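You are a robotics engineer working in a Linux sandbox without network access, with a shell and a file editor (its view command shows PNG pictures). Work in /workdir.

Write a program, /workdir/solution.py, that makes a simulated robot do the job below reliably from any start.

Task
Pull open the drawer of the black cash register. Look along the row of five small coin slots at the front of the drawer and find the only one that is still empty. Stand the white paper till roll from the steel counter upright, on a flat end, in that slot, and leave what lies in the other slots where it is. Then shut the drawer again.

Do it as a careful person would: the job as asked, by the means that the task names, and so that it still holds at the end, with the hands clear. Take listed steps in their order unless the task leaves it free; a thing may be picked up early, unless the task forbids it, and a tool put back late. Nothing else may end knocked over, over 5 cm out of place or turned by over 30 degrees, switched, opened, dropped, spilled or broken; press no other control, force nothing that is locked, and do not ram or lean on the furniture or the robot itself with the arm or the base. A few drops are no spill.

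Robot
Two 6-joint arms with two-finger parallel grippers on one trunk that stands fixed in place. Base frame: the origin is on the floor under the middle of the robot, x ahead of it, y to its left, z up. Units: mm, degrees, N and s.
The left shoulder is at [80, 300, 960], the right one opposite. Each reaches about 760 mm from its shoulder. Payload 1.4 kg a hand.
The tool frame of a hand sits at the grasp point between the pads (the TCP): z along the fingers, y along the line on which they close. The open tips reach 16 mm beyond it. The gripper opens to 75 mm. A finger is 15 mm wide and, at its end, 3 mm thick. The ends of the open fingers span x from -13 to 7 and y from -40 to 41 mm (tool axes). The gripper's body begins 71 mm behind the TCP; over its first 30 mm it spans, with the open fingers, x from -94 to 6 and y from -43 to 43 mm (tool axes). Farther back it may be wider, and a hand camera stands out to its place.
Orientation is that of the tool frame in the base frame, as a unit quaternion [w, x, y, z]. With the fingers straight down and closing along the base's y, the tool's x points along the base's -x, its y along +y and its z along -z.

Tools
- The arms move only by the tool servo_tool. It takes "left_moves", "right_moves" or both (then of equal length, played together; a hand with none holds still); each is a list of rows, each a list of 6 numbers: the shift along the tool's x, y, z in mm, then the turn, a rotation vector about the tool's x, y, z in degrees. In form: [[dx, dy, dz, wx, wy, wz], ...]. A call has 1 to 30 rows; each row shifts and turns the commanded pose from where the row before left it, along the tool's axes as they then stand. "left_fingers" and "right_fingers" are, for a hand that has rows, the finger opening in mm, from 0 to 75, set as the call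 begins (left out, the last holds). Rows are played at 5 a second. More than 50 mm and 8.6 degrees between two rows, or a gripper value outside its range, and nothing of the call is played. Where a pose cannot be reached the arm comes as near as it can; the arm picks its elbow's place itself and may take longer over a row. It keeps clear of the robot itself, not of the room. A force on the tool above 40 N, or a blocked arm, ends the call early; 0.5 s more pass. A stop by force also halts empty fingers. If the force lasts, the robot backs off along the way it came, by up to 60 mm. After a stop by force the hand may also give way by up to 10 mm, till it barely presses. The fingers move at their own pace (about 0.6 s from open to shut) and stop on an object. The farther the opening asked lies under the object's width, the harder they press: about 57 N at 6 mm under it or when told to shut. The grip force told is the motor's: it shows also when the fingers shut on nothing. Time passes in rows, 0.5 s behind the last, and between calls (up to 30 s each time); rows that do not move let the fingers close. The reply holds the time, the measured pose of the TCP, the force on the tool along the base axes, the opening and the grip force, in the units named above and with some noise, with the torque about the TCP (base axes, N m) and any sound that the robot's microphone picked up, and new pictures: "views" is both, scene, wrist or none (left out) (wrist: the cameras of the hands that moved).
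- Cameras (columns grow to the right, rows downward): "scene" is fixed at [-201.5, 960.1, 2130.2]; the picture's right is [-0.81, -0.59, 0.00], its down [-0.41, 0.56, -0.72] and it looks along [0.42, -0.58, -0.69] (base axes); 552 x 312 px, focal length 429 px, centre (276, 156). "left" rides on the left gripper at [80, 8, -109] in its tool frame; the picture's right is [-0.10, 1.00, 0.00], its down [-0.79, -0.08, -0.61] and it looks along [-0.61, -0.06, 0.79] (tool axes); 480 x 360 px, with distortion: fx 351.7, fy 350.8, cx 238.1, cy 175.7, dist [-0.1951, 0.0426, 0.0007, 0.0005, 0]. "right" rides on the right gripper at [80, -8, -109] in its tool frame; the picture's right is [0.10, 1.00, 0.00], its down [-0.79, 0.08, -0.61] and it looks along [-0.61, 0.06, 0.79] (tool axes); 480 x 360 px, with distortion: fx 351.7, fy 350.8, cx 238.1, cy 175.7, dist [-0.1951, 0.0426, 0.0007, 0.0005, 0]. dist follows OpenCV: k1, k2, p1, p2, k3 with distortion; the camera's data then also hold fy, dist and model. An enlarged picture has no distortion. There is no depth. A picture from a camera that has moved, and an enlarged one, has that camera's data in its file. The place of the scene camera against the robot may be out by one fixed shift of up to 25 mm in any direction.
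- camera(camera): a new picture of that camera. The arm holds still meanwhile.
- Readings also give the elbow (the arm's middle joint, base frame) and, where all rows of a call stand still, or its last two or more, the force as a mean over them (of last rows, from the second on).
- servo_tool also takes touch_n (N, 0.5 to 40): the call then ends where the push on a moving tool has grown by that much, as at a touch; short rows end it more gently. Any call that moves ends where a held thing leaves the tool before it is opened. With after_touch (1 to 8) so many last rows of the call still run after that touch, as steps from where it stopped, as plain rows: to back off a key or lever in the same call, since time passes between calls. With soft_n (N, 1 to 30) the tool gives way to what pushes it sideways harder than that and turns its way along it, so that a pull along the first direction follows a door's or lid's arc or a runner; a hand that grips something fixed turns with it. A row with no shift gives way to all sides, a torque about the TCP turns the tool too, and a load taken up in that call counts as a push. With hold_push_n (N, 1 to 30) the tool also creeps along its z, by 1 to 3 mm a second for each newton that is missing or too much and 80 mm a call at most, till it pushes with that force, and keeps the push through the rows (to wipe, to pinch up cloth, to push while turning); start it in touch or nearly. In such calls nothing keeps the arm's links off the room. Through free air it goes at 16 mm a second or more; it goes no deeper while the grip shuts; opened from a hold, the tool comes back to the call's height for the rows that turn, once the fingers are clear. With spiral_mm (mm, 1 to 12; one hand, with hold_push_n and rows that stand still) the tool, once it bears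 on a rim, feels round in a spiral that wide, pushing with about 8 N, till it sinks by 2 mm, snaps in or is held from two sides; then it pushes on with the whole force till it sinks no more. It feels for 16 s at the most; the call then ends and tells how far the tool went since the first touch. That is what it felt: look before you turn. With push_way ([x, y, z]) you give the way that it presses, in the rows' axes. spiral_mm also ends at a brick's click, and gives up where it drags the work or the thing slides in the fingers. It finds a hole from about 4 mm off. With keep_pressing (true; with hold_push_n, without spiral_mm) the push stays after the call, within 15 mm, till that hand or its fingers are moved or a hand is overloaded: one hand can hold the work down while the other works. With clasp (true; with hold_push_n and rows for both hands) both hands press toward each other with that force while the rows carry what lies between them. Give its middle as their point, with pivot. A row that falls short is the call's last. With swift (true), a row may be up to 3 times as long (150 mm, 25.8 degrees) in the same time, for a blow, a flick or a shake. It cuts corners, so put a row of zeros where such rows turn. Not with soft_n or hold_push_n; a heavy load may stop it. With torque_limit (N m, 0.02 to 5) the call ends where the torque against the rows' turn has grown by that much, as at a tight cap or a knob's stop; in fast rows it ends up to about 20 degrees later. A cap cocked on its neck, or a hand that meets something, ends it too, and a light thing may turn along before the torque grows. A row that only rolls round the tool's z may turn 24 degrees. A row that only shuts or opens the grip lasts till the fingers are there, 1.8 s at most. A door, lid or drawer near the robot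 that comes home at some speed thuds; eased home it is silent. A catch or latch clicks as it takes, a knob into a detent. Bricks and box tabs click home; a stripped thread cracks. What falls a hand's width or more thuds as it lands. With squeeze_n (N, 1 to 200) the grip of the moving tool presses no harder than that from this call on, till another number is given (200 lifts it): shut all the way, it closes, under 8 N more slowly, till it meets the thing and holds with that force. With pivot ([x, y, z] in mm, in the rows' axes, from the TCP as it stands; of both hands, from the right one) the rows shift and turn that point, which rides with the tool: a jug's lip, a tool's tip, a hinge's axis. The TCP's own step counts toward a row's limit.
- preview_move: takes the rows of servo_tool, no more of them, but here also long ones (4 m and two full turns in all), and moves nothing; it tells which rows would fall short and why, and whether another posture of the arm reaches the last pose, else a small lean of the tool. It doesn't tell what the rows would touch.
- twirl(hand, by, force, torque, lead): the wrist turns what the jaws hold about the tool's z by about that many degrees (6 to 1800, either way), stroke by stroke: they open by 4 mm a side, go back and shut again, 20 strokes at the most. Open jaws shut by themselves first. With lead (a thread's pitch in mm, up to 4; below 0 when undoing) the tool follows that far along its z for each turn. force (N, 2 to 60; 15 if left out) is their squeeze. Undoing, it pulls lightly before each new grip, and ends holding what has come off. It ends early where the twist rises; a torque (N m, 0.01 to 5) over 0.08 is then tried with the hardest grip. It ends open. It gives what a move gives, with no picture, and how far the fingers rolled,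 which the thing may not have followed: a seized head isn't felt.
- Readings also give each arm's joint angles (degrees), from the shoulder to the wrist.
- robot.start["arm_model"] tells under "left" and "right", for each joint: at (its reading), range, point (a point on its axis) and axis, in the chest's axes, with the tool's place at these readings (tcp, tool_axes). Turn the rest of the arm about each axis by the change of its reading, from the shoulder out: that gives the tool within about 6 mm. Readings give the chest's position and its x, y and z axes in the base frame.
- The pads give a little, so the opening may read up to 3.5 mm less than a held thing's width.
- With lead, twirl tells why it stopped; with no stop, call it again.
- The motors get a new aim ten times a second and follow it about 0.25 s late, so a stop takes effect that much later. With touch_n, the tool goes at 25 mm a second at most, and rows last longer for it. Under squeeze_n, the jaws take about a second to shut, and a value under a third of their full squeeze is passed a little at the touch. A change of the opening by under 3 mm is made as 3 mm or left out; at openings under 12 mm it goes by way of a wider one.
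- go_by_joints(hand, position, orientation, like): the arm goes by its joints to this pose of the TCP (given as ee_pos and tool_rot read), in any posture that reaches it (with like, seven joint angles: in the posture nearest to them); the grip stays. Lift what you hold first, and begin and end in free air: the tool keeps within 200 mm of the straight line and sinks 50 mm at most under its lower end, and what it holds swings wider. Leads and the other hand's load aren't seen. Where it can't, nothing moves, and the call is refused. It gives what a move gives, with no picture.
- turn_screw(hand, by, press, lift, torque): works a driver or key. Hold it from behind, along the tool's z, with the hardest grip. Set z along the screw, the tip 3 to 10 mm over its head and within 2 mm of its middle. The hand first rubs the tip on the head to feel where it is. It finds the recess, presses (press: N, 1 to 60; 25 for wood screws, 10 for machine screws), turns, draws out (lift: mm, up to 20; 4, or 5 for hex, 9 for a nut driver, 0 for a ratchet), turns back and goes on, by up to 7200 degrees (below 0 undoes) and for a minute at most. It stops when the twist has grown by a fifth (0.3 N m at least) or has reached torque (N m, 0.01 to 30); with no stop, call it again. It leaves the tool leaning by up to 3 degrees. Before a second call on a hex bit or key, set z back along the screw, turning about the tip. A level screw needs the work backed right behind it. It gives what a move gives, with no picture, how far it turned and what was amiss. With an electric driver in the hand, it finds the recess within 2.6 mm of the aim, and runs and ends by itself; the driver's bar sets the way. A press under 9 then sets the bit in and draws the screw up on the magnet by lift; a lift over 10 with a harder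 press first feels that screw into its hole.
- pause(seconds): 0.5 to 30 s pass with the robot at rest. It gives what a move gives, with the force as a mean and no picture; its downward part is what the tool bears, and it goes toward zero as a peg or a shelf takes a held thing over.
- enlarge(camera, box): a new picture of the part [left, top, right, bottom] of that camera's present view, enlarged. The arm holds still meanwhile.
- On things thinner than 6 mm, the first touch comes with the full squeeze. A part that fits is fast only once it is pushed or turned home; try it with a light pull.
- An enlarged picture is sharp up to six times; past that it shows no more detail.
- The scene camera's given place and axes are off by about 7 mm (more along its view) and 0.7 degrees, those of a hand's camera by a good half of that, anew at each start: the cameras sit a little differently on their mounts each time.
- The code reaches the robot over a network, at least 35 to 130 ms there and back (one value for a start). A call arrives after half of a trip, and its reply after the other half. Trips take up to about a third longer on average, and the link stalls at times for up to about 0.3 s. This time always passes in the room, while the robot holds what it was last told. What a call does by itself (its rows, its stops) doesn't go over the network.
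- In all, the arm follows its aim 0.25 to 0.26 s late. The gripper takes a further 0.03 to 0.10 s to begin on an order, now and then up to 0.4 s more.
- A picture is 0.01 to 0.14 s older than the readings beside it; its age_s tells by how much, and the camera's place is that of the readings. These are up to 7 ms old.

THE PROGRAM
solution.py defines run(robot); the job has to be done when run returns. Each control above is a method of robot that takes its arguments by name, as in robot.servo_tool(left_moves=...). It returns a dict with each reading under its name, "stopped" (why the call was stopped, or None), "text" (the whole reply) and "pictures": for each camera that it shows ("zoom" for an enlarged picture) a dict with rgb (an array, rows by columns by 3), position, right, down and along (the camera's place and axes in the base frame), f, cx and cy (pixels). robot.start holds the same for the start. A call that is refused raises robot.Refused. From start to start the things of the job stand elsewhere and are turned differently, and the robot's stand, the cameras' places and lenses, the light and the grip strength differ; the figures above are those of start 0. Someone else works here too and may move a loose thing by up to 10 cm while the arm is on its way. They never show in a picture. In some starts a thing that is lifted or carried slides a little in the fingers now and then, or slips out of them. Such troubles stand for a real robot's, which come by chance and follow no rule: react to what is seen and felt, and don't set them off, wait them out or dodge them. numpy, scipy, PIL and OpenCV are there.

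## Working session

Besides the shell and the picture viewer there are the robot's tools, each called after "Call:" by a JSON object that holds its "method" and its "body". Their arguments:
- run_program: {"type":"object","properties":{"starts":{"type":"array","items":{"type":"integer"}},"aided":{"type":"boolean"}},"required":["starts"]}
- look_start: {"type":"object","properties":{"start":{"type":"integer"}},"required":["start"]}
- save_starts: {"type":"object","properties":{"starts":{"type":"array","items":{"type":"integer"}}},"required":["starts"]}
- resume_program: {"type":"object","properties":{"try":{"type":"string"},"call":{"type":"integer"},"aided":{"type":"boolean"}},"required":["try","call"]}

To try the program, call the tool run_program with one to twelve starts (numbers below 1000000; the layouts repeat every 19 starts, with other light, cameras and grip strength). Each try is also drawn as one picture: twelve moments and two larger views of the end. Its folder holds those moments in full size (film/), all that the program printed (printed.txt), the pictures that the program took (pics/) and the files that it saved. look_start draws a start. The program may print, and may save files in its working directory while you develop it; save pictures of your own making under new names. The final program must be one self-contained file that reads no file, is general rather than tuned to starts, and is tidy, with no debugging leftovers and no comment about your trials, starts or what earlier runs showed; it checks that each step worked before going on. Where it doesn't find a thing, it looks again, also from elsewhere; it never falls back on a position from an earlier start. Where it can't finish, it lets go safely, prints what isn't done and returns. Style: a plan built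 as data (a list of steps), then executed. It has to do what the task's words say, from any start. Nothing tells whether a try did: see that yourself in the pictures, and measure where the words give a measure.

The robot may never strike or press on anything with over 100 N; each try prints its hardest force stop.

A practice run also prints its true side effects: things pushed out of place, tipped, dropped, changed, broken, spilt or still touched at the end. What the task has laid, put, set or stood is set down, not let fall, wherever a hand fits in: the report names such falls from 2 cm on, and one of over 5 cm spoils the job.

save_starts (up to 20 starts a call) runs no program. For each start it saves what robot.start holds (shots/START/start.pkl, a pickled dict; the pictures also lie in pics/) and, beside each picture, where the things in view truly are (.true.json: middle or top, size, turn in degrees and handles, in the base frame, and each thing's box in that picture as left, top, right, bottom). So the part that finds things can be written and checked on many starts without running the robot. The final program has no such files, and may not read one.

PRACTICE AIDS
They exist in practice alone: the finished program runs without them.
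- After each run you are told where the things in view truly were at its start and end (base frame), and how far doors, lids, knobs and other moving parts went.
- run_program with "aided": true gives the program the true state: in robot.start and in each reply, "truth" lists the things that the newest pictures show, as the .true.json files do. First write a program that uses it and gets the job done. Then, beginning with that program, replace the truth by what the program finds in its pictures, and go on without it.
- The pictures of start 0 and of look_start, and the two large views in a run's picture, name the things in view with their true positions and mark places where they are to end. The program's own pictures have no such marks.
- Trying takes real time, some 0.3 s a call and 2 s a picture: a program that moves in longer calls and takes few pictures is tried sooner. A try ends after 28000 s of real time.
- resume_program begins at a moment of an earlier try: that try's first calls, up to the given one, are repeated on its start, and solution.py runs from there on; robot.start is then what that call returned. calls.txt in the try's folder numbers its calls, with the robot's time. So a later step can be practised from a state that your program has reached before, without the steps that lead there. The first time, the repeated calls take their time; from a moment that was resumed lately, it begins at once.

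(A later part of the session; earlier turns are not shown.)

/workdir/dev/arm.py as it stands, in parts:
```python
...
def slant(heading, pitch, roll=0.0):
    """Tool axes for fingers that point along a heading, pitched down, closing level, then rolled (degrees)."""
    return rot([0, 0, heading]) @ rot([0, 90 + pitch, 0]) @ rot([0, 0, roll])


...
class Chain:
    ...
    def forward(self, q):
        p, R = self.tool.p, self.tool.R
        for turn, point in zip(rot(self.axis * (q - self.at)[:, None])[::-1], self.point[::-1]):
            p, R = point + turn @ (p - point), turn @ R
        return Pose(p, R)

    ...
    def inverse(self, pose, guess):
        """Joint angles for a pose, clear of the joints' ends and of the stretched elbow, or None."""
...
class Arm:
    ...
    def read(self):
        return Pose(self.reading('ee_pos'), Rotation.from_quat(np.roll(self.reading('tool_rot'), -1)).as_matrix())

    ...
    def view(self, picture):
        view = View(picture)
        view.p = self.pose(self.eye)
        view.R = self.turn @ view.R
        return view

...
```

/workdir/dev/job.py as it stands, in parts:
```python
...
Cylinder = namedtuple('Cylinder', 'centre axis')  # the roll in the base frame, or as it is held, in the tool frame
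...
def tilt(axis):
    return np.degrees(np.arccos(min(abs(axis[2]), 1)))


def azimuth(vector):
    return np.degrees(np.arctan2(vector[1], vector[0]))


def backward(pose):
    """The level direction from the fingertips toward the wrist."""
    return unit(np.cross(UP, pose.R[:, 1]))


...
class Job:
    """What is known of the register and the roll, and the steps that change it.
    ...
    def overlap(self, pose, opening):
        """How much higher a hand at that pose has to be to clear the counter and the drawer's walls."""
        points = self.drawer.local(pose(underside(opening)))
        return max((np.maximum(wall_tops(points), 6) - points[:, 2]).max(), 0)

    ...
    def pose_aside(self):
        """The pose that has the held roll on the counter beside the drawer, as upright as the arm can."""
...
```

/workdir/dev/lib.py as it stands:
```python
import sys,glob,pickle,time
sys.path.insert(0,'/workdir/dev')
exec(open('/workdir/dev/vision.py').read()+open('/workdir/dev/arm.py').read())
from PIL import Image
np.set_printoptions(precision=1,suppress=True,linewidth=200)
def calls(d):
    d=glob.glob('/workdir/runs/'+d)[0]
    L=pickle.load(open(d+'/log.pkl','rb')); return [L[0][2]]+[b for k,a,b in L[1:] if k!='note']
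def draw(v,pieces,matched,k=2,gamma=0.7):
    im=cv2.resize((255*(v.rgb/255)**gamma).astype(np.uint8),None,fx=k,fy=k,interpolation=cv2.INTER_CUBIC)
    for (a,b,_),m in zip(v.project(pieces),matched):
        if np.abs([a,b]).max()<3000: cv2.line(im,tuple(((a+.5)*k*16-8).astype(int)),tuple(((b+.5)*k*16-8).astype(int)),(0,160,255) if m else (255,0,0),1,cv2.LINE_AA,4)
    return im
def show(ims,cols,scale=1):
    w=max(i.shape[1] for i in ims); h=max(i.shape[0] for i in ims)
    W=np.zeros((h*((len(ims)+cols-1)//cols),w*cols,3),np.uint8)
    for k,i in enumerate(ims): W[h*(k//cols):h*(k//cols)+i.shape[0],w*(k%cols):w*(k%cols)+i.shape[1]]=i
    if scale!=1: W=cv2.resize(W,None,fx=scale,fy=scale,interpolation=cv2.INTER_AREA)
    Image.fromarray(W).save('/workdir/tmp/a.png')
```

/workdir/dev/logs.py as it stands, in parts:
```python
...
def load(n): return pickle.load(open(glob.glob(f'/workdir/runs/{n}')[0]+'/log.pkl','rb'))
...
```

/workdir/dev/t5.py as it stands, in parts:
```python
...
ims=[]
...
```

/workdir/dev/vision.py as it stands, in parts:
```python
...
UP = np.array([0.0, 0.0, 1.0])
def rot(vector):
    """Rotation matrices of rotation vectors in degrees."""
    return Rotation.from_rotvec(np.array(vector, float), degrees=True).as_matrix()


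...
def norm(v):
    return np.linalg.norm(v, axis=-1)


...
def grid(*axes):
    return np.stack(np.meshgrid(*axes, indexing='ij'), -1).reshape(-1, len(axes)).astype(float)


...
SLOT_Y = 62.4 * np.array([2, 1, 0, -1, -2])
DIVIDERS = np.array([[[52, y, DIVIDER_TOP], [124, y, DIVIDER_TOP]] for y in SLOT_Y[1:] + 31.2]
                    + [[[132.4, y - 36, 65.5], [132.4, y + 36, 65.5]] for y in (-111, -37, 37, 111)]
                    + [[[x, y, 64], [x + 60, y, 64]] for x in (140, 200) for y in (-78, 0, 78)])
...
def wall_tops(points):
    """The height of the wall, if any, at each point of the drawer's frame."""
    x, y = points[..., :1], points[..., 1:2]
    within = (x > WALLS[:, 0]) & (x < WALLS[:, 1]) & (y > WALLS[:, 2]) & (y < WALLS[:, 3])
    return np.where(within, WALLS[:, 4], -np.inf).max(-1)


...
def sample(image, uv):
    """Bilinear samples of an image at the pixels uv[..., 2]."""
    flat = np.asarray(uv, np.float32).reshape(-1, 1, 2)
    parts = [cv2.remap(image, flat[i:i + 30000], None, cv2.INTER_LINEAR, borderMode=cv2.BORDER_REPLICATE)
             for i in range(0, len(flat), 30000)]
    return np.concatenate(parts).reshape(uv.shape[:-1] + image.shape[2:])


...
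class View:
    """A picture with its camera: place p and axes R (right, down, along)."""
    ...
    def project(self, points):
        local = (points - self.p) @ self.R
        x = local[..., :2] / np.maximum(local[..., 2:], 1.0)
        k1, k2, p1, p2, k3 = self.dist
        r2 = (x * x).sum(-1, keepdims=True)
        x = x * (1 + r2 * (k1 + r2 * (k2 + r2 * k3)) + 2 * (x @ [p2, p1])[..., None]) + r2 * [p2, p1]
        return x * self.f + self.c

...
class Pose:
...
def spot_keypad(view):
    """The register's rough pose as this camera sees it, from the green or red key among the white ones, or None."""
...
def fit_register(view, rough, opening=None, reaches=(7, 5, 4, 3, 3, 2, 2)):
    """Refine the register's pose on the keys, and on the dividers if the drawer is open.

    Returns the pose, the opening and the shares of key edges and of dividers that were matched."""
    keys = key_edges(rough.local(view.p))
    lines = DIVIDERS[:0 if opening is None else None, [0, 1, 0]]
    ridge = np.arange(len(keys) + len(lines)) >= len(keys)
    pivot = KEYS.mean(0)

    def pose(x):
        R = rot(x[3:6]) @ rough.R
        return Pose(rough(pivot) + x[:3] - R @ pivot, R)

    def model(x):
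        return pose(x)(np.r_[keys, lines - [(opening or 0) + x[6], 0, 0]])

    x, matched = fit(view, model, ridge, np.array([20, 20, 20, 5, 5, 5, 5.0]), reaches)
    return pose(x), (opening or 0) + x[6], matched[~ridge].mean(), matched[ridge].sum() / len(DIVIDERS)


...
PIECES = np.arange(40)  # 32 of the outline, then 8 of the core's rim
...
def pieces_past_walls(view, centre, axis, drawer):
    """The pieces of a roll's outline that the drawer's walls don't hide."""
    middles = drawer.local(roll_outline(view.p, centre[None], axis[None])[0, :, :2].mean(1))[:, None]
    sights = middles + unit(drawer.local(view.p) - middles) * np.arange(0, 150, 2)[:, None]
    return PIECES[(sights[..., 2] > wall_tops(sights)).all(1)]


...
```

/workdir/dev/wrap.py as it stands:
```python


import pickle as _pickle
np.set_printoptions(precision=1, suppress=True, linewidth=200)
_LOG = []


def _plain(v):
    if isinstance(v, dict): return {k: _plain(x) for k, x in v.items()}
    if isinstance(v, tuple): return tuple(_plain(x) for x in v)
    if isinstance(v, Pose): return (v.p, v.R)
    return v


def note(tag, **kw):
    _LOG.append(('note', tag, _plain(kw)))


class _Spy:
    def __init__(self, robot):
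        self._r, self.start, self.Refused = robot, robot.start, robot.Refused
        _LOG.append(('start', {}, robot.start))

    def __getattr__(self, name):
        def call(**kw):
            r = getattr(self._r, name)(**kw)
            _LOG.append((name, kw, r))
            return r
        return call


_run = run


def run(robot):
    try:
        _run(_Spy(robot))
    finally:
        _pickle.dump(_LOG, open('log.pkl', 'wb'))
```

```bash
cd /workdir && cat > dev/tr.py <<'EOF'
# compact trace: python3 dev/tr.py run from to
exec(open('/workdir/dev/lib.py').read())
d=glob.glob('/workdir/runs/'+sys.argv[1])[0]; lo,hi=int(sys.argv[2]),int(sys.argv[3])
L=pickle.load(open(d+'/log.pkl','rb')); n=0; last=None
I=lambda v:' '.join('%d'%round(x) for x in v)
for k,a,b in L:
    if k=='note':
        if not lo<=n<=hi: continue
        if a in('spot','roll','observed'): print('    ',a,I(b['c']),'|',I(b['a']),'| %.2f %.2f %.2f'%b['m'],I(b.get('d',[])))
        if a=='trouble': print('    !!',b['why'][:60])
        if a=='grasp': print('     grasp p%d h%d'%(b['pitch'],b['head']),I(b['rel']),b['w'])
        if a=='down': print('     down',I(b['h']))
    elif k!='start':
        n+=1
        if not lo<=n<=hi: continue
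        T=[I(t['centre'])+' t%d'%t['tilt'] for t in b.get('truth') or [] if 'roll' in t['name']]+['dr%d'%t['now'] for t in b.get('truth') or [] if 'drawer' in t['name']]
        if k=='servo_tool' and 'left_moves' in a and (len(a['left_moves'])>1):
            R=Rotation.from_quat(np.roll(b['left_tool_rot'],-1)).as_matrix(); f=np.cross(R[:,1],UP)
            print(n,I(b['left_ee_pos']),'h%d p%d'%(np.degrees(np.arctan2(f[1],f[0])),np.degrees(np.arctan2(-R[2,2],-R[2,0]))),'w%d'%b['left_opening'],('f'+I(b['left_contact_force']))*int(norm(np.array(b['left_contact_force']))>7),(b['stopped'] or '')[27:60],*([] if T==last else T)); last=T
        elif T!=last and T: print(n,'   truth',*T); last=T
EOF
python3 dev/tr.py 035_start4 22 28; echo; python3 dev/tr.py 035_start2 40 62; echo; python3 dev/tr.py 035_start1 44 82
```

```text
22    truth 642 190 925 t0 dr287
     spot 642 179 924 | -1 0 57 | 0.72 1.00 0.56 
     spot 642 179 925 | -1 0 57 | 0.75 1.00 0.55 
     spot 590 -206 1018 | -28 -5 50 | 0.09 0.00 0.14 

40 566 99 1040 h-25 p44 w45 f-6 3 -4  566 98 1023 t0 dr286
41 547 65 1042 h-25 p45 w45 f-6 4 -4  547 63 1024 t1 dr286
42 546 66 1041 h-25 p45 w59   530 103 923 t90 dr286
43 547 66 1042 h-25 p45 w0  
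    !! dropped on purpose at 134 165 -> (array([111.6, 206. ,  23. 
45 547 67 1044 h-24 p45 w0  
46 547 66 1044 h-25 p45 w59  
47 544 68 1071 h-25 p45 w59 f-8 4 -6 
48 506 84 1078 h-25 p45 w59  
49 322 294 1128 h-20 p59 w74  
     spot 533 104 915 | 0 57 1 | 0.69 0.75 0.52 
     spot 533 104 915 | 0 57 1 | 0.69 0.75 0.52 
     spot 693 -194 952 | 42 22 -33 | 0.50 0.00 0.30 
     spot 634 -221 998 | -36 -13 42 | 0.22 0.00 0.46 
56 237 371 1191 h-79 p96 w74  
     spot 533 102 908 | 1 57 1 | 0.75 0.62 0.53 
     spot 533 102 908 | 1 57 1 | 0.75 0.62 0.53 
     spot 606 -227 1030 | -37 -13 41 | 0.09 0.00 -0.06 

44 496 84 1070 h-25 p44 w59   505 95 923 t90 dr291
45 459 102 1079 h-25 p44 w59  
46 325 294 1132 h-20 p60 w74  
     spot 495 89 910 | 11 -56 -2 | 0.83 0.62 0.54 
     spot 496 88 910 | 11 -56 -2 | 0.83 0.62 0.55 
50 483 180 997 h-78 p63 w74  
     roll 504 86 927 | -10 56 -4 | 0.65 1.00 0.51 
52 493 133 965 h-79 p46 w74  
     roll 507 89 923 | 11 -56 4 | 0.78 0.75 0.49 
54 506 92 920 h-79 p38 w74  
55 508 89 925 h-79 p38 w74  
56 509 89 928 h-79 p38 w45   504 95 923 t90 dr291
     grasp p35 h-79 2 0 3 45.5
57 506 88 1022 h-79 p39 w45 f-6 1 -4  502 94 1018 t89 dr291
    !! the roll sits askew in the fingers
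58 507 88 1044 h-79 p39 w45 f-13 2 -7  503 94 1040 t89 dr291
59 532 234 998 h-79 p39 w45 f-6 -1 -3  527 240 993 t88 dr291
60 531 194 974 h-137 p78 w45   531 199 977 t78 dr291
61 533 219 988 h101 p-179 w45 f-5 -4 12  531 219 998 t69 dr291
62 542 219 988 h100 p-179 w45 f-10 -1 16  539 218 998 t69 dr291
63 548 220 988 h100 p-179 w45 f-11 -2 18  546 220 998 t69 dr291
64 549 219 990 h101 p-179 w45 f-5 0 15  546 221 1001 t68 dr291
65 548 219 1001 h101 p-178 w72 f-10 -2 20  147 548 25 t91 dr291
66 545 219 1005 h102 p-178 w73   122 624 23 t90 dr291
67 546 219 1005 h103 p-177 w74  
68 519 261 1091 h-47 p34 w74  
69 320 288 1123 h-20 p58 w74  
     spot 417 106 920 | 53 -17 -16 | 0.34 0.12 0.23 
     spot 397 133 937 | 50 -1 29 | 0.19 0.50 0.23 
     spot 631 -165 960 | -36 -14 43 | 0.22 0.12 0.42 
     spot 604 -149 996 | -38 -19 38 | 0.16 0.25 0.39 
76 230 370 1179 h-80 p99 w74  
     spot 367 331 867 | -28 11 49 | 0.28 0.38 0.23 
     spot 250 262 924 | -13 25 50 | 0.12 0.38 0.24 
     spot 467 -1 986 | -19 -32 43 | 0.12 0.25 0.05 
```

```bash
cd /workdir && python3 dev/tr.py 035_start5 43 201 | grep -v spot | awk 'NR<125'
```

```text
43 470 26 1079 h-25 p42 w58   473 32 955 t0 dr287
44 433 44 1087 h-24 p42 w58  
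45 324 292 1131 h-20 p60 w75  
51 365 43 1047 h-3 p61 w62  
     roll 475 24 957 | -1 1 57 | 0.94 1.00 0.64 
53 426 27 1016 h-3 p52 w62  
     roll 467 38 955 | 0 1 57 | 1.00 0.75 0.61 
55 477 26 990 h-3 p42 w62   491 32 955 t0 dr269
56 478 26 989 h-3 p42 w62   492 32 955 t0 dr268
57 478 26 989 h-3 p42 w62 f-4 2 6  493 32 955 t0 dr267
58 479 26 988 h-3 p42 w62 f-2 0 8  494 32 955 t0 dr266
59 480 25 987 h-3 p42 w62 f-1 0 9  495 32 955 t0 dr265
60 481 31 987 h-2 p42 w45 f-3 2 9  496 33 955 t1 dr265
     grasp p44 h-3 4 3 30 45.3
61 465 30 1010 h-5 p52 w45   472 32 974 t11 dr270
62 457 28 995 h-5 p56 w45 f2 -2 7  463 31 960 t14 dr270
    !! a move was cut short: the hand is held up
63 452 28 1024 h-6 p60 w45 f-4 4 -5  456 31 987 t18 dr272
64 532 220 1029 h-6 p61 w45   538 219 993 t9 dr213
65 541 223 1001 h0 p40 w45   559 222 967 t13 dr213
66 541 223 983 h0 p39 w45   559 223 950 t14 dr213
67 543 220 963 h0 p39 w45   562 219 930 t14 dr213
68 543 221 964 h0 p39 w45  
69 543 220 964 h0 p39 w74   563 219 925 t0 dr213
70 540 220 994 h0 p38 w74  
71 500 219 1053 h0 p38 w74  
72 322 291 1131 h-20 p59 w74  
76 468 233 993 h-9 p59 w74  
     roll 567 213 926 | -1 0 57 | 1.00 1.00 0.58 
78 517 221 972 h-10 p51 w74  
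     roll 567 216 927 | 0 0 57 | 1.00 1.00 0.54 
80 566 218 950 h-8 p42 w74  
81 562 216 946 h-9 p43 w74  
82 562 216 945 h-9 p43 w45   562 216 925 t1 dr213
     grasp p44 h-9 -5 0 18 45.6
83 553 217 965 h-9 p43 w45   552 219 945 t1 dr213
84 520 135 980 h-24 p43 w45   520 137 959 t0 dr213
85 505 104 1045 h-24 p43 w45 f-7 4 -6  505 106 1025 t1 dr213
86 441 -33 1042 h-25 p43 w45 f-4 5 -3  442 -30 1021 t1 dr213
     observed -15 8 72 | 0 -2 57 | 0.95 0.00 0.62 -14 7 -3
89 458 -44 1033 h-25 p40 w45   458 -44 1012 t3 dr212
90 460 -44 1032 h-25 p40 w45   460 -44 1012 t3 dr210
91 461 -45 1031 h-24 p40 w45 f-4 2 5  462 -44 1012 t3 dr208
92 463 -45 1031 h-24 p39 w45 f-2 2 7  464 -44 1012 t4 dr206
93 465 -46 1030 h-25 p39 w45 f-2 2 9  467 -44 1012 t4 dr203
     observed 10 -7 64 | -4 2 57 | 0.90 0.00 0.65 0 -1 4
96 469 -45 1030 h-24 p39 w45 f-3 2 10  471 -44 1012 t5 dr199
97 471 -47 1030 h-24 p38 w45 f-1 0 13  475 -43 1012 t5 dr195
98 473 -47 1030 h-24 p38 w45 f0 3 12  478 -44 1012 t6 dr192
99 475 -48 1030 h-23 p37 w45 f0 2 12  480 -44 1012 t6 dr190
100 473 -48 1030 h-23 p38 w45 f3 1 11  479 -44 1012 t6 dr191
102    truth 478 -44 1012 t6 dr192
     observed 22 -7 64 | -5 3 57 | 0.90 0.00 0.66 3 2 0
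103 471 -48 1030 h-23 p38 w45 f1 2 12  476 -44 1012 t6 dr194
104 471 -49 1030 h-23 p38 w45 f1 2 14  476 -44 1012 t5 dr194
105 467 -48 1030 h-24 p38 w45 f0 3 10  472 -44 1012 t5 dr198
106 468 -49 1030 h-23 p38 w45 f0 0 13 
107 471 -48 1030 h-23 p38 w45 f1 0 13  475 -44 1012 t6 dr194
     observed 19 -8 64 | -5 2 57 | 0.90 0.00 0.67 -1 0 0
110 473 -48 1030 h-23 p38 w45 f0 2 11  478 -44 1012 t6 dr192
111 470 -48 1030 h-23 p38 w45 f3 1 11  475 -44 1012 t6 dr195
112 470 -49 1030 h-23 p38 w45 f-1 5 11 
113 472 -48 1029 h-23 p38 w45 f-1 2 12  478 -45 1012 t6 dr192
114 471 -48 1030 h-23 p38 w45 f2 0 12  476 -45 1012 t6 dr194
     observed 19 -8 64 | -5 2 57 | 0.90 0.00 0.67 0 0 0
117 470 -48 1030 h-23 p38 w45 f0 2 10  475 -44 1012 t6 dr194
118 472 -49 1030 h-23 p38 w45 f1 3 12  477 -45 1012 t6 dr193
119 469 -49 1031 h-23 p38 w45 f3 2 11  474 -45 1012 t6 dr195
120 470 -48 1030 h-23 p38 w45 f1 0 13 
121 470 -48 1030 h-23 p38 w45 f0 3 11  475 -45 1012 t6 dr194
     observed 18 -8 64 | -5 3 57 | 0.90 0.00 0.68 0 0 0
    !! the roll does not go into the slot
124 476 -50 1031 h-22 p39 w45 f-1 5 5  480 -46 1012 t5 dr190
125 505 203 972 h-23 p47 w45   503 200 953 t10 dr173
126 484 190 948 h-24 p52 w45   480 190 931 t16 dr173
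127 526 216 973 h0 p45 w45   525 217 954 t3 dr173
128 531 222 968 h0 p43 w45   531 221 948 t0 dr173
129 531 215 945 h0 p42 w45   531 216 925 t1 dr173
130 531 214 945 h0 p41 w45  
131 531 214 945 h0 p41 w74   532 215 925 t0 dr173
132 525 212 970 h-1 p41 w74  
133 486 212 1051 h-1 p41 w74  
134 323 294 1134 h-20 p59 w74  
138 433 230 994 h-11 p59 w74  
     roll 535 209 925 | 0 0 57 | 1.00 1.00 0.58 
140 488 219 971 h-10 p50 w74  
     roll 535 212 927 | 0 0 57 | 1.00 1.00 0.54 
142 532 216 950 h-9 p42 w74  
143 532 208 948 h-11 p42 w74  
144 529 213 944 h-10 p43 w74  
145 534 213 950 h-10 p42 w74  
146 534 212 951 h-10 p42 w45   529 212 925 t0 dr173
     grasp p44 h-10 -1 1 24 45.6
147 522 212 965 h-10 p44 w45   517 214 940 t2 dr173
148 523 133 990 h-24 p42 w45   518 137 964 t0 dr173
149 511 102 1044 h-25 p42 w45   506 106 1018 t1 dr173
150 445 -35 1055 h-25 p42 w45   442 -31 1027 t1 dr173
     observed -38 -39 79 | -1 15 55 | 0.23 0.00 0.22 -38 -40 -2
    !! the roll in the hand is not to be seen
153 445 -35 1055 h-25 p42 w45   442 -31 1028 t1 dr173
154 520 225 1022 h-24 p42 w45   515 225 997 t1 dr173
155 524 228 994 h0 p38 w45   520 228 968 t4 dr173
156 523 227 980 h0 p38 w45   520 228 955 t4 dr173
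157 523 226 952 h0 p38 w45   521 227 927 t5 dr173
158 524 227 953 h0 p38 w45  
159 524 227 953 h0 p38 w74   522 227 925 t0 dr173
160 519 226 976 h0 p38 w74  
161 479 225 1050 h0 p37 w74  
162 323 293 1133 h-20 p60 w74  
166 425 242 994 h-10 p59 w74  
     roll 525 221 925 | -1 0 57 | 1.00 1.00 0.58 
168 477 230 970 h-9 p50 w74  
     roll 525 223 927 | 0 0 57 | 1.00 1.00 0.54 
170 522 225 949 h-9 p42 w74  
171 523 222 948 h-9 p42 w74  
172 523 223 947 h-9 p42 w47   521 223 925 t0 dr173
     grasp p44 h-9 -2 0 21 47.7
173 518 223 963 h-9 p44 w47   516 224 940 t2 dr173
174 522 133 985 h-24 p42 w47   521 136 962 t0 dr173
175 509 102 1043 h-25 p43 w47   507 104 1020 t1 dr173
176 445 -34 1050 h-24 p42 w47 f-4 4 -4  444 -31 1026 t1 dr173
     observed -13 6 80 | -1 1 57 | 0.86 0.00 0.37 -14 5 0
179 458 -41 1017 h-24 p43 w47   455 -39 993 t1 dr173
     observed -1 1 43 | 0 -1 57 | 0.85 0.00 0.49 0 1 -4
```

```bash
cd /workdir && python3 dev/tr.py 035_start9 42 104 | grep -v "spot.* 0\.[0-4][0-9] 0" ; echo; python3 dev/tr.py 035_start3 48 72 | grep -v "spot.* 0\.[0-4][0-9] 0"; echo;  python3 dev/tr.py 035_start7 56 236 | grep -E "grasp|!!|t(89|90|91) |f-?[0-9]+ -?[0-9]+ -?[0-9]{2}" | head -40
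```

```text
42 513 -44 1044 h-25 p41 w0   502 -37 964 t47 dr285
43 513 -44 1046 h-25 p41 w59  
44 510 -42 1074 h-25 p40 w59 f-6 5 -4 
45 473 -25 1082 h-25 p40 w59  
46 324 294 1130 h-20 p59 w74  
53 510 72 1054 h-89 p35 w61  
     roll 501 -45 966 | 2 52 25 | 0.71 1.00 0.70 
55 498 15 1011 h-89 p39 w61  
56 501 13 1017 h-89 p40 w61 f-10 3 -4 
     roll 511 -40 966 | -2 51 25 | 0.61 1.00 0.66 
58 503 -27 984 h-89 p32 w61  
59 505 -28 978 h-89 p31 w61  
60 505 -28 978 h-89 p31 w45   501 -37 964 t47 dr285
     grasp p31 h-89 1 13 11 45.7
61 504 -27 1024 h-89 p32 w45 f-7 4 -3  500 -36 1010 t46 dr285
    !! the roll sits askew in the fingers
62 503 -26 1046 h-89 p32 w45   499 -35 1031 t46 dr285
63 570 218 1005 h-82 p32 w45   568 211 989 t46 dr285
64 579 224 997 h0 p59 w45 f-7 2 -4  577 222 982 t21 dr285
65 581 224 976 h0 p59 w45   579 222 961 t21 dr285
66 581 224 947 h0 p59 w45 f10 -2 2  579 221 932 t21 dr285
67 581 225 947 h0 p59 w45  
68 581 224 946 h0 p59 w74   585 222 925 t0 dr285
69 578 224 972 h0 p59 w74  
70 538 224 1050 h0 p59 w74  
71 324 294 1134 h-20 p59 w74  
     spot 579 222 907 | 2 -1 57 | 0.81 1.00 0.56 
     spot 579 222 907 | 2 -1 57 | 0.78 1.00 0.55 
75 487 236 987 h-8 p57 w74  
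76 492 234 999 h-8 p55 w74  
     roll 591 221 921 | -2 0 57 | 1.00 1.00 0.57 
78 540 229 962 h-8 p49 w74  
     roll 589 224 925 | 0 0 57 | 1.00 1.00 0.53 
80 585 223 938 h-8 p42 w74  
81 586 223 939 h-8 p41 w49   585 221 925 t0 dr285
     grasp p39 h-8 -3 -1 21 49.0
82 585 223 960 h-8 p42 w49   584 221 946 t0 dr285
83 588 127 972 h-24 p42 w49   587 126 958 t0 dr285
84 574 97 1035 h-25 p41 w49   573 94 1021 t0 dr285
85 510 -42 1040 h-25 p41 w49 f-5 5 -3  508 -48 1024 t1 dr285
     observed 0 -11 76 | 0 -1 57 | 0.95 0.00 0.68 1 -11 -2
88 510 -32 1012 h-24 p42 w49 f7 -5 1  506 -39 996 t1 dr285
     observed -3 -2 48 | 0 0 57 | 1.00 0.00 0.68 -2 -2 0
91 513 -29 990 h-24 p41 w49   509 -37 974 t2 dr285
     down 0 0 26
92 513 -30 964 h-25 p41 w49   509 -37 949 t2 dr285
     down 1 -1 0
94 513 -30 964 h-25 p41 w49  
95 514 -30 964 h-25 p41 w55   509 -37 948 t0 dr285
96 511 -32 994 h-26 p40 w58   504 -37 948 t0 dr290
97 476 -12 1043 h-26 p40 w58  
98 324 307 1122 h-20 p62 w74  
     observed -4 1 0 | 0 -1 57 | 0.70 0.88 0.68 
104    truth 514 -37 948 t0 dr281

48 672 129 927 h-16 p37 w75   666 126 925 t0 dr290
49 674 128 938 h-15 p35 w75  
50 672 130 932 h-15 p36 w75  
51 672 129 930 h-15 p36 w45  
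     grasp p31 h-15 -4 1 20 45.7
52 662 130 946 h-16 p38 w45   655 129 941 t2 dr290
53 572 87 969 h-25 p36 w45   566 83 964 t1 dr290
54 557 56 1024 h-25 p37 w45 f-5 4 -4  549 51 1019 t1 dr290
55 533 7 1030 h-25 p37 w45   525 -1 1023 t2 dr290
56 534 6 1031 h-25 p36 w59   506 -26 969 t53 dr290
57 536 4 1035 h-25 p36 w0  
    !! dropped on purpose at 128 152 -> (array([ 96.3, 120.3,  69. 
59 537 4 1036 h-25 p35 w0  
60 537 4 1037 h-25 p35 w59  
61 531 5 1070 h-25 p34 w59  
62 496 21 1084 h-25 p34 w59  
63 322 294 1129 h-20 p60 w75  
     spot 501 -23 969 | -1 -45 35 | 0.88 0.62 0.70 
     spot 501 -23 969 | -1 -45 35 | 0.88 0.62 0.70 
70 507 72 1042 h-90 p36 w61 f8 0 4 
71 499 71 1066 h-90 p35 w61  
72 502 70 1053 h-91 p36 w61 f6 -1 4 

     grasp p31 h-90 -1 -8 14 45.9
    !! the roll sits askew in the fingers
72 564 174 1055 h100 p-179 w74   517 113 923 t90 dr294
    !! the roll is not where it was
111 517 108 911 h-90 p40 w45   515 113 923 t91 dr294
     grasp p35 h-90 -2 2 -9 45.6
112 504 108 989 h-89 p39 w45   502 112 1001 t91 dr294
    !! the roll sits askew in the fingers
121 573 196 995 h98 p-179 w74   518 208 25 t90 dr294
122 566 155 1052 h98 p-179 w74   527 220 23 t90 dr294
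    !! the roll is out of reach
155 433 92 969 h-9 p52 w74   527 220 23 t90 dr292
156 434 91 973 h-9 p52 w74   527 220 23 t90 dr291
157 434 90 972 h-9 p52 w74   527 220 23 t90 dr290
    !! the roll is not where it was
159 436 89 962 h-9 p51 w74   527 220 23 t90 dr288
    !! the roll is not to be seen
    !! the roll is not to be seen
    !! the roll is not where it was
235 439 85 993 h-12 p36 w74   527 220 23 t90 dr287
```

```bash
cd /workdir && python3 dev/tr.py 035_start7 122 236 | grep -E "(spot|roll) .* (0\.[5-9][0-9]|1\.00) [01]\.[0-9]+ |!!" | head -20; python3 - <<'EOF'
exec(open('/workdir/dev/lib.py').read())
L=pickle.load(open('/workdir/runs/035_start7/log.pkl','rb')); n=0; ims=[]
for k,a,b in L:
    if k=='note':
        if a in('spot','roll') and n>122 and b['m'][0]>0.55 and len(ims)<8: ims.append(cv2.resize(np.asarray(list(last['pictures'].values())[0]['rgb'],np.uint8),(400,300)))
    elif k!='start': n+=1; last=b
show(ims,4,0.8)
EOF
```

```text
     spot 744 -136 890 | 36 43 -10 | 1.00 0.00 0.70 
    !! the roll is out of reach
     spot 532 58 921 | 57 -2 -1 | 1.00 0.12 0.39 
     spot 787 716 912 | 51 26 7 | 0.38 0.50 0.40 
     spot 790 718 911 | 51 26 7 | 0.38 0.50 0.40 
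     spot 537 72 905 | 57 3 0 | 1.00 0.12 0.42 
    !! the roll is not where it was
     spot 339 218 1005 | -30 28 40 | 0.03 0.50 0.40 
     spot 540 62 917 | 57 -1 0 | 1.00 0.00 0.19 
     spot 776 708 917 | 48 30 6 | 0.25 0.62 0.41 
     spot 539 62 919 | 57 -1 1 | 1.00 0.00 0.10 
    !! the roll is not to be seen
     spot 538 63 917 | 57 -1 5 | 1.00 0.00 0.31 
     spot 756 693 926 | 47 33 5 | 0.28 0.75 0.44 
     spot 735 675 936 | -17 -33 43 | 0.38 0.50 0.38 
     spot 540 62 917 | 57 -1 1 | 1.00 0.00 0.14 
    !! the roll is not to be seen
     spot 729 -127 922 | -36 -17 41 | 0.55 0.00 0.33 
     spot 539 63 917 | 57 -1 5 | 1.00 0.00 0.30 
     spot 750 690 929 | 47 33 4 | 0.31 0.75 0.43 
```

View /workdir/tmp/a.png

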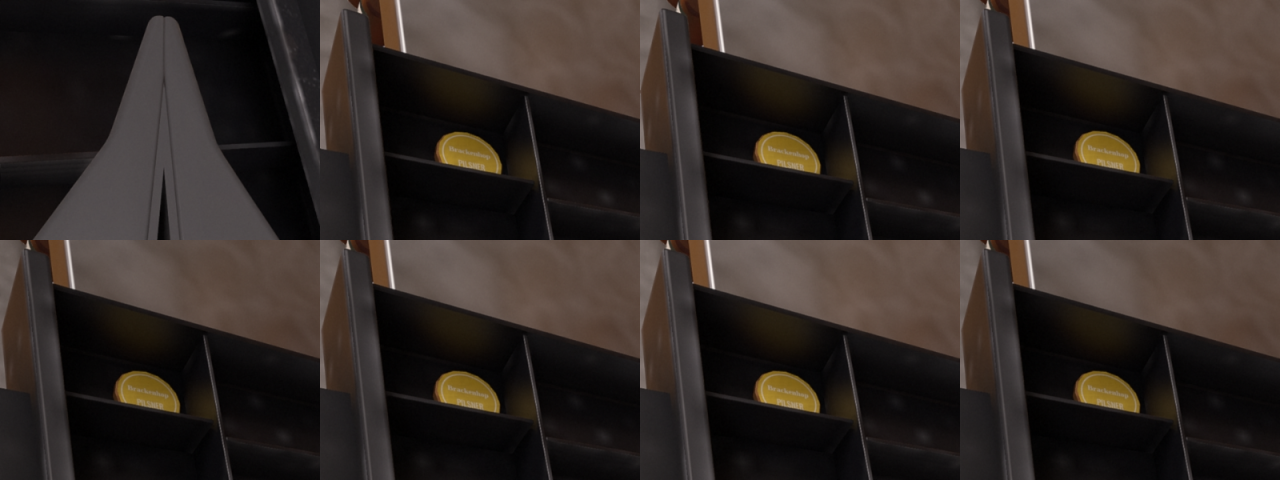

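```bash
cd /workdir && python3 - <<'EOF'
s=open('dev/vision.py').read()
def rep(a,b):
    global s
    assert s.count(a)==1,a
    s=s.replace(a,b)
rep('''    """The pieces of a roll's outline that the drawer's walls don't hide."""''','''    """The pieces of a roll's outline that the drawer's walls don't hide; all, if those are too few to go by."""''')
rep("    return PIECES[(sights[..., 2] > wall_tops(sights)).all(1)]\n","    clear = (sights[..., 2] > wall_tops(sights)).all(1)\n    return PIECES[clear] if clear[:32].sum() >= 12 else PIECES\n")
rep('''    Returns the pose, the opening and the shares of key edges and of dividers that were matched."""''','''    Returns the pose, the opening, the share of key edges that were matched, and which dividers were."""''')
rep("matched[~ridge].mean(), matched[ridge].sum() / len(DIVIDERS)","matched[~ridge].mean(), matched[ridge]")
open('dev/vision.py','w').write(s)
EOF
cat > dev/dv.py <<'EOF'
exec(open('/workdir/dev/lib.py').read())
def go(d,pick):
    C=calls(d); ns=[n for n,c in enumerate(C) if 'right' in c.get('pictures',{}) and n and c['right_opening']<5 and c['left_ee_pos'][2]>1100]
    n=ns[pick]; v=View(C[n]['pictures']['right']); T=[t for t in C[n]['truth'] if 'drawer' in t['name']][0]['now']
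    seen=fit_register(v,spot_keypad(v))[0]; o=[]
    for op in (T+8,T+20,T+35,T+50,T-20):
        t=time.time(); _,got,k,m=fit_register(v,seen,op,(10,8,5,3,3,2)); o.append('%+d>%+.0f %d,%d,%d'%(op-T,got-T,m[:4].sum(),m[4:8].sum(),m[8:].sum()))
    print(d,n,T,' | '.join(o),'%.1fs'%(time.time()-t))
for s in range(12): go(f'034_start{s}',0)
go('035_start5',1); go('035_start5',-1); go('035_start9',1); go('035_start7',1); go('035_start11',1)
EOF
python3 dev/dv.py
cat > dev/plan5.py <<'EOF'
import sys,pickle,time
exec(open('/workdir/dev/vision.py').read()+open('/workdir/dev/arm.py').read()+open('/workdir/dev/job.py').read())
class R: start=pickle.load(open('/workdir/shots/0/start.pkl','rb'))
job=Job(R); ch=job.left.chain
for reg in ([656,-150],[706,-100],[756,-50]):
  job.register=Pose([*reg,900],np.eye(3)); job.opening=288; job.slot=SLOT_Y[1]
  for h in (-90,0,33):
    g=slant(h,36); job.held=Cylinder(np.zeros(3),rot([0,0,h])[:,0]@g); p=job.pose_aside()
    q0=ch.inverse(Pose(p.p+100*UP,g),ch.at); q1=ch.inverse(Pose(p.p+70*UP,p.R),q0) if q0 is not None else None
    if q1 is None: print(reg,h,'none',q0 is None); continue
    P=np.array([ch.forward(q).p for q in np.linspace(q0,q1,21)])-p.p
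    print(reg,h,'h%d lean %d'%(azimuth(-backward(p)),tilt(p.R@job.held.axis)),q0.astype(int),q1.astype(int),P.min(0).astype(int),P.max(0).astype(int),max(job.overlap(Pose(ch.forward(q).p-25*UP,ch.forward(q).R),50) for q in np.linspace(q0,q1,21)).round())
EOF
python3 dev/plan5.py
```

```text
034_start0 22 286.8 +8>-0 4,4,5 | +20>+20 4,0,6 | +35>+35 3,0,6 | +50>+50 3,0,5 | -20>-20 4,0,6 0.1s
034_start1 22 290.4 +8>-0 4,4,5 | +20>+21 4,3,6 | +35>+32 4,1,6 | +50>+53 4,3,5 | -20>-20 3,0,5 0.1s
034_start2 23 287.0 +8>+8 4,0,6 | +20>+24 4,0,6 | +35>+35 4,0,6 | +50>+50 4,0,5 | -20>-20 4,0,6 0.1s
034_start3 22 290.6 +8>+0 4,4,5 | +20>+20 4,0,6 | +35>+32 4,3,6 | +50>+54 4,1,6 | -20>-20 4,0,5 0.1s
034_start4 22 287.8 +8>-0 4,4,5 | +20>+23 4,3,6 | +35>+33 4,2,6 | +50>+54 4,3,5 | -20>-20 3,0,5 0.1s
034_start5 25 286.4 +8>+0 4,4,5 | +20>+26 4,3,6 | +35>+37 4,2,6 | +50>+57 4,3,5 | -20>-20 3,0,5 0.1s
034_start6 22 289.9 +8>-0 4,4,6 | +20>+22 4,2,6 | +35>+31 4,1,6 | +50>+52 4,2,4 | -20>-20 3,0,6 0.1s
034_start7 22 291.3 +8>-0 4,4,6 | +20>+27 4,3,6 | +35>+27 4,3,6 | +50>+48 4,1,5 | -20>-20 3,0,5 0.1s
034_start8 22 290.1 +8>-0 4,4,6 | +20>+21 4,0,6 | +35>+35 4,0,6 | +50>+54 3,3,6 | -20>-20 4,0,5 0.1s
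034_start9 22 285.2 +8>-0 4,4,6 | +20>+20 4,0,6 | +35>+35 4,0,6 | +50>+50 4,0,5 | -20>-20 4,0,5 0.1s
034_start10 22 290.3 +8>-1 4,4,5 | +20>+20 4,0,6 | +35>+35 4,0,6 | +50>+50 4,0,4 | -20>-20 4,0,5 0.1s
034_start11 22 290.7 +8>+0 4,4,5 | +20>+20 4,0,6 | +35>+35 4,0,6 | +50>+50 4,0,5 | -20>-20 4,0,5 0.1s
035_start5 48 287.2 +8>+0 4,4,5 | +20>+27 4,3,6 | +35>+38 4,2,6 | +50>+57 4,2,5 | -20>-20 4,0,5 0.1s
035_start5 195 170.0 +8>+0 3,3,3 | +20>+20 3,0,3 | +35>+38 4,3,4 | +50>+38 3,3,4 | -20>-20 3,0,3 0.1s
035_start9 50 285.6 +8>-0 3,4,5 | +20>+21 2,1,6 | +35>+33 4,1,6 | +50>+51 1,0,5 | -20>-20 2,0,5 0.1s
035_start7 48 290.3 +8>-0 4,4,5 | +20>+27 4,3,6 | +35>+27 4,3,6 | +50>+52 4,3,5 | -20>-20 4,0,5 0.1s
035_start11 49 290.3 +8>+0 3,3,5 | +20>+7 3,1,5 | +35>+35 3,0,6 | +50>+48 4,1,5 | -20>-20 3,0,5 0.1s
[656, -150] -90 none True
[656, -150] 0 none False
[656, -150] 33 none False
[706, -100] -90 none TrueTraceback (most recent call last):
  File "/workdir/dev/plan5.py", line 12, in <module>
    print(reg,h,'h%d lean %d'%(azimuth(-backward(p)),tilt(p.R@job.held.axis)),q0.astype(int),q1.astype(int),P.min(0).astype(int),P.max(0).astype(int),max(job.overlap(Pose(ch.forward(q).p-25*UP,ch.forward(q).R),50) for q in np.linspace(q0,q1,21)).round())
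                                                                                                                                                      ^^^^^^^^^^^^^^^^^^^^^^^^^^^^^^^^^^^^^^^^^^^^^^^^^^^^^^^^^^^^^^^^^^^^^^^^^^^^^^^^^^^^^^^^^^^^^^^^^^^^^
AttributeError: 'int' object has no attribute 'round'
```

```bash
cd /workdir && cat > dev/dv2.py <<'EOF'
exec(open('/workdir/dev/lib.py').read())
def ridge(view, register):
    openings = np.arange(130, 305)
    wall = register(grid(132.4 - openings, np.arange(-150, 151, 5), [65.5])).reshape(len(openings), -1, 3)
    light = sample(view.white, view.project(wall))
    r = np.median(light[4:-4] - np.maximum(light[:-8], light[8:]), 1)
    return openings[4:-4], r
def go(d,pick):
    C=calls(d); ns=[n for n,c in enumerate(C) if 'right' in c.get('pictures',{}) and n and c['right_opening']<5 and c['left_ee_pos'][2]>1100]
    n=ns[pick]; v=View(C[n]['pictures']['right']); T=[t for t in C[n]['truth'] if 'drawer' in t['name']][0]['now']
    seen=fit_register(v,spot_keypad(v))[0]; o,r=ridge(v,seen); k=r.argmax(); r2=np.where(abs(o-o[k])>12,r,-9)
    print(d,n,T,o[k],'%.0f'%r[k],'next',o[r2.argmax()],'%.0f'%r2.max(),end=' ;; ' if pick==0 and d[-1] in '02468' else '\n')
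for s in range(12): go(f'034_start{s}',0)
for s in (100,101,102,103,104,105,106,107,108,109): go(f'021_start{s}',0)
go('035_start5',1); go('035_start5',-1); go('035_start9',1); go('035_start7',1); go('035_start11',1)
EOF
python3 dev/dv2.py
cat > dev/plan5.py <<'EOF'
import sys,pickle,time
exec(open('/workdir/dev/vision.py').read()+open('/workdir/dev/arm.py').read()+open('/workdir/dev/job.py').read())
class R: start=pickle.load(open('/workdir/shots/0/start.pkl','rb'))
job=Job(R); ch=job.left.chain
for reg in ([656,-150],[706,-100],[756,-50],[756,-100]):
  job.register=Pose([*reg,900],np.eye(3)); job.opening=288; job.slot=SLOT_Y[1]
  for h in (0,):
    g=slant(h,36); job.held=Cylinder(np.zeros(3),rot([0,0,h])[:,0]@g); p=job.pose_aside()
    q0=ch.inverse(Pose(p.p+70*UP,slant(0,50)),ch.at); q1=ch.inverse(Pose(p.p+30*UP,p.R),q0) if q0 is not None else None
    if q1 is None: print(reg,h,'none',q0 is None); continue
    P=np.array([ch.forward(q).p for q in np.linspace(q0,q1,21)])-p.p
    print(reg,h,'h%d lean %d'%(azimuth(-backward(p)),tilt(p.R@job.held.axis)),q0.astype(int),q1.astype(int),P.min(0).astype(int),P.max(0).astype(int),max(job.overlap(Pose(ch.forward(q).p-25*UP,ch.forward(q).R),50) for q in np.linspace(q0,q1,21)))
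EOF
python3 dev/plan5.py
```

```text
034_start0 22 286.8 286 29 next 260 -0 ;; 034_start1 22 290.4 289 26 next 151 -0
034_start2 23 287.0 285 24 next 159 -0 ;; 034_start3 22 290.6 290 36 next 269 -0
034_start4 22 287.8 287 26 next 229 -0 ;; 034_start5 25 286.4 286 33 next 259 -0
034_start6 22 289.9 289 31 next 262 -0 ;; 034_start7 22 291.3 291 29 next 139 -0
034_start8 22 290.1 290 39 next 197 -0 ;; 034_start9 22 285.2 285 40 next 171 -0
034_start10 22 290.3 289 24 next 260 0 ;; 034_start11 22 290.7 290 28 next 214 -0
021_start100 21 287.2 286 23 next 241 -0 ;; 021_start101 21 289.5 290 28 next 254 -0
021_start102 21 290.6 291 33 next 196 -0 ;; 021_start103 21 290.4 291 38 next 223 -0
021_start104 23 286.5 287 33 next 223 -0 ;; 021_start105 21 289.6 290 33 next 244 -0
021_start106 21 290.7 291 34 next 197 -0 ;; 021_start107 23 287.4 287 30 next 165 -0
021_start108 21 286.9 287 44 next 240 -0 ;; 021_start109 21 287.5 288 45 next 244 -0
035_start5 48 287.2 287 30 next 188 -0
035_start5 195 170.0 264 21 next 170 19
035_start9 50 285.6 285 38 next 262 -0
035_start7 48 290.3 290 27 next 217 -0
035_start11 49 290.3 290 24 next 148 -0
[656, -150] 0 h89 lean 2 [ 17  22  80  38 100  13] [ 0 49 50 79 56 89] [-11 -11  27] [ 0  0 70] 1.2192979450871917
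[706, -100] 0 h105 lean 2 [ 9 31 67 41 95  7] [ -6  53  47  73  52 100] [-12 -16  29] [ 0  0 69] 0.5513931407976997
[756, -50] 0 h119 lean 2 [ 2 45 43 50 91  2] [-10  58  37  69  54 114] [-11 -21  29] [ 0  0 69] 0
[756, -100] 0 h0 lean 74 [ 8 48 36 55 95  6] [ 8 48 46 48 95  6] [ 0  0 29] [ 0  0 69] 0
```

```bash
cd /workdir && ls && ls dev && wc -l dev/vision.py dev/arm.py dev/job.py dev/wrap.py && cat mk.sh
```

```text
dev
mk.sh
pics
runs
shots
solution.py
start0
tmp
aims.py
arm.py
arm_018.py
arm_old.py
ba.py
base.py
clear.py
diag1.py
diag2.py
diag3.py
drop1.py
dv.py
dv2.py
e1.py
e2.py
e3.py
e4.py
e5.py
edge.py
fing.py
fitf.py
fric.py
front.py
front2.py
front3.py
front4.py
h1.py
h2.py
h3.py
hyst.py
inhand.py
job.py
job1.py
job2.py
job_018.py
job_019.py
job_025.py
job_032.py
job_033.py
kin.py
layouts.py
lib.py
logs.py
notes.py
obs.py
obs2.py
obs3.py
obs4.py
obs5.py
overlap.py
pe.py
plan1.py
plan2.py
plan3.py
plan4.py
plan5.py
reach2.py
rec.py
replay.py
rs.py
sag.py
sheet.py
slips.py
sol_033.py
sum.py
t1.py
t2.py
t3.py
t4.py
t5.py
t6.py
t7.py
tok.py
tr.py
trials.py
ts.py
tv1.py
tv2.py
tv3.py
v0.py
v9.py
vision.py
wrap.py
wy.py
  405 dev/vision.py
  211 dev/arm.py
  522 dev/job.py
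   39 dev/wrap.py
 1177 total
#!/bin/sh
cd /workdir && cat dev/vision.py dev/arm.py dev/job.py dev/wrap.py > solution.py
```

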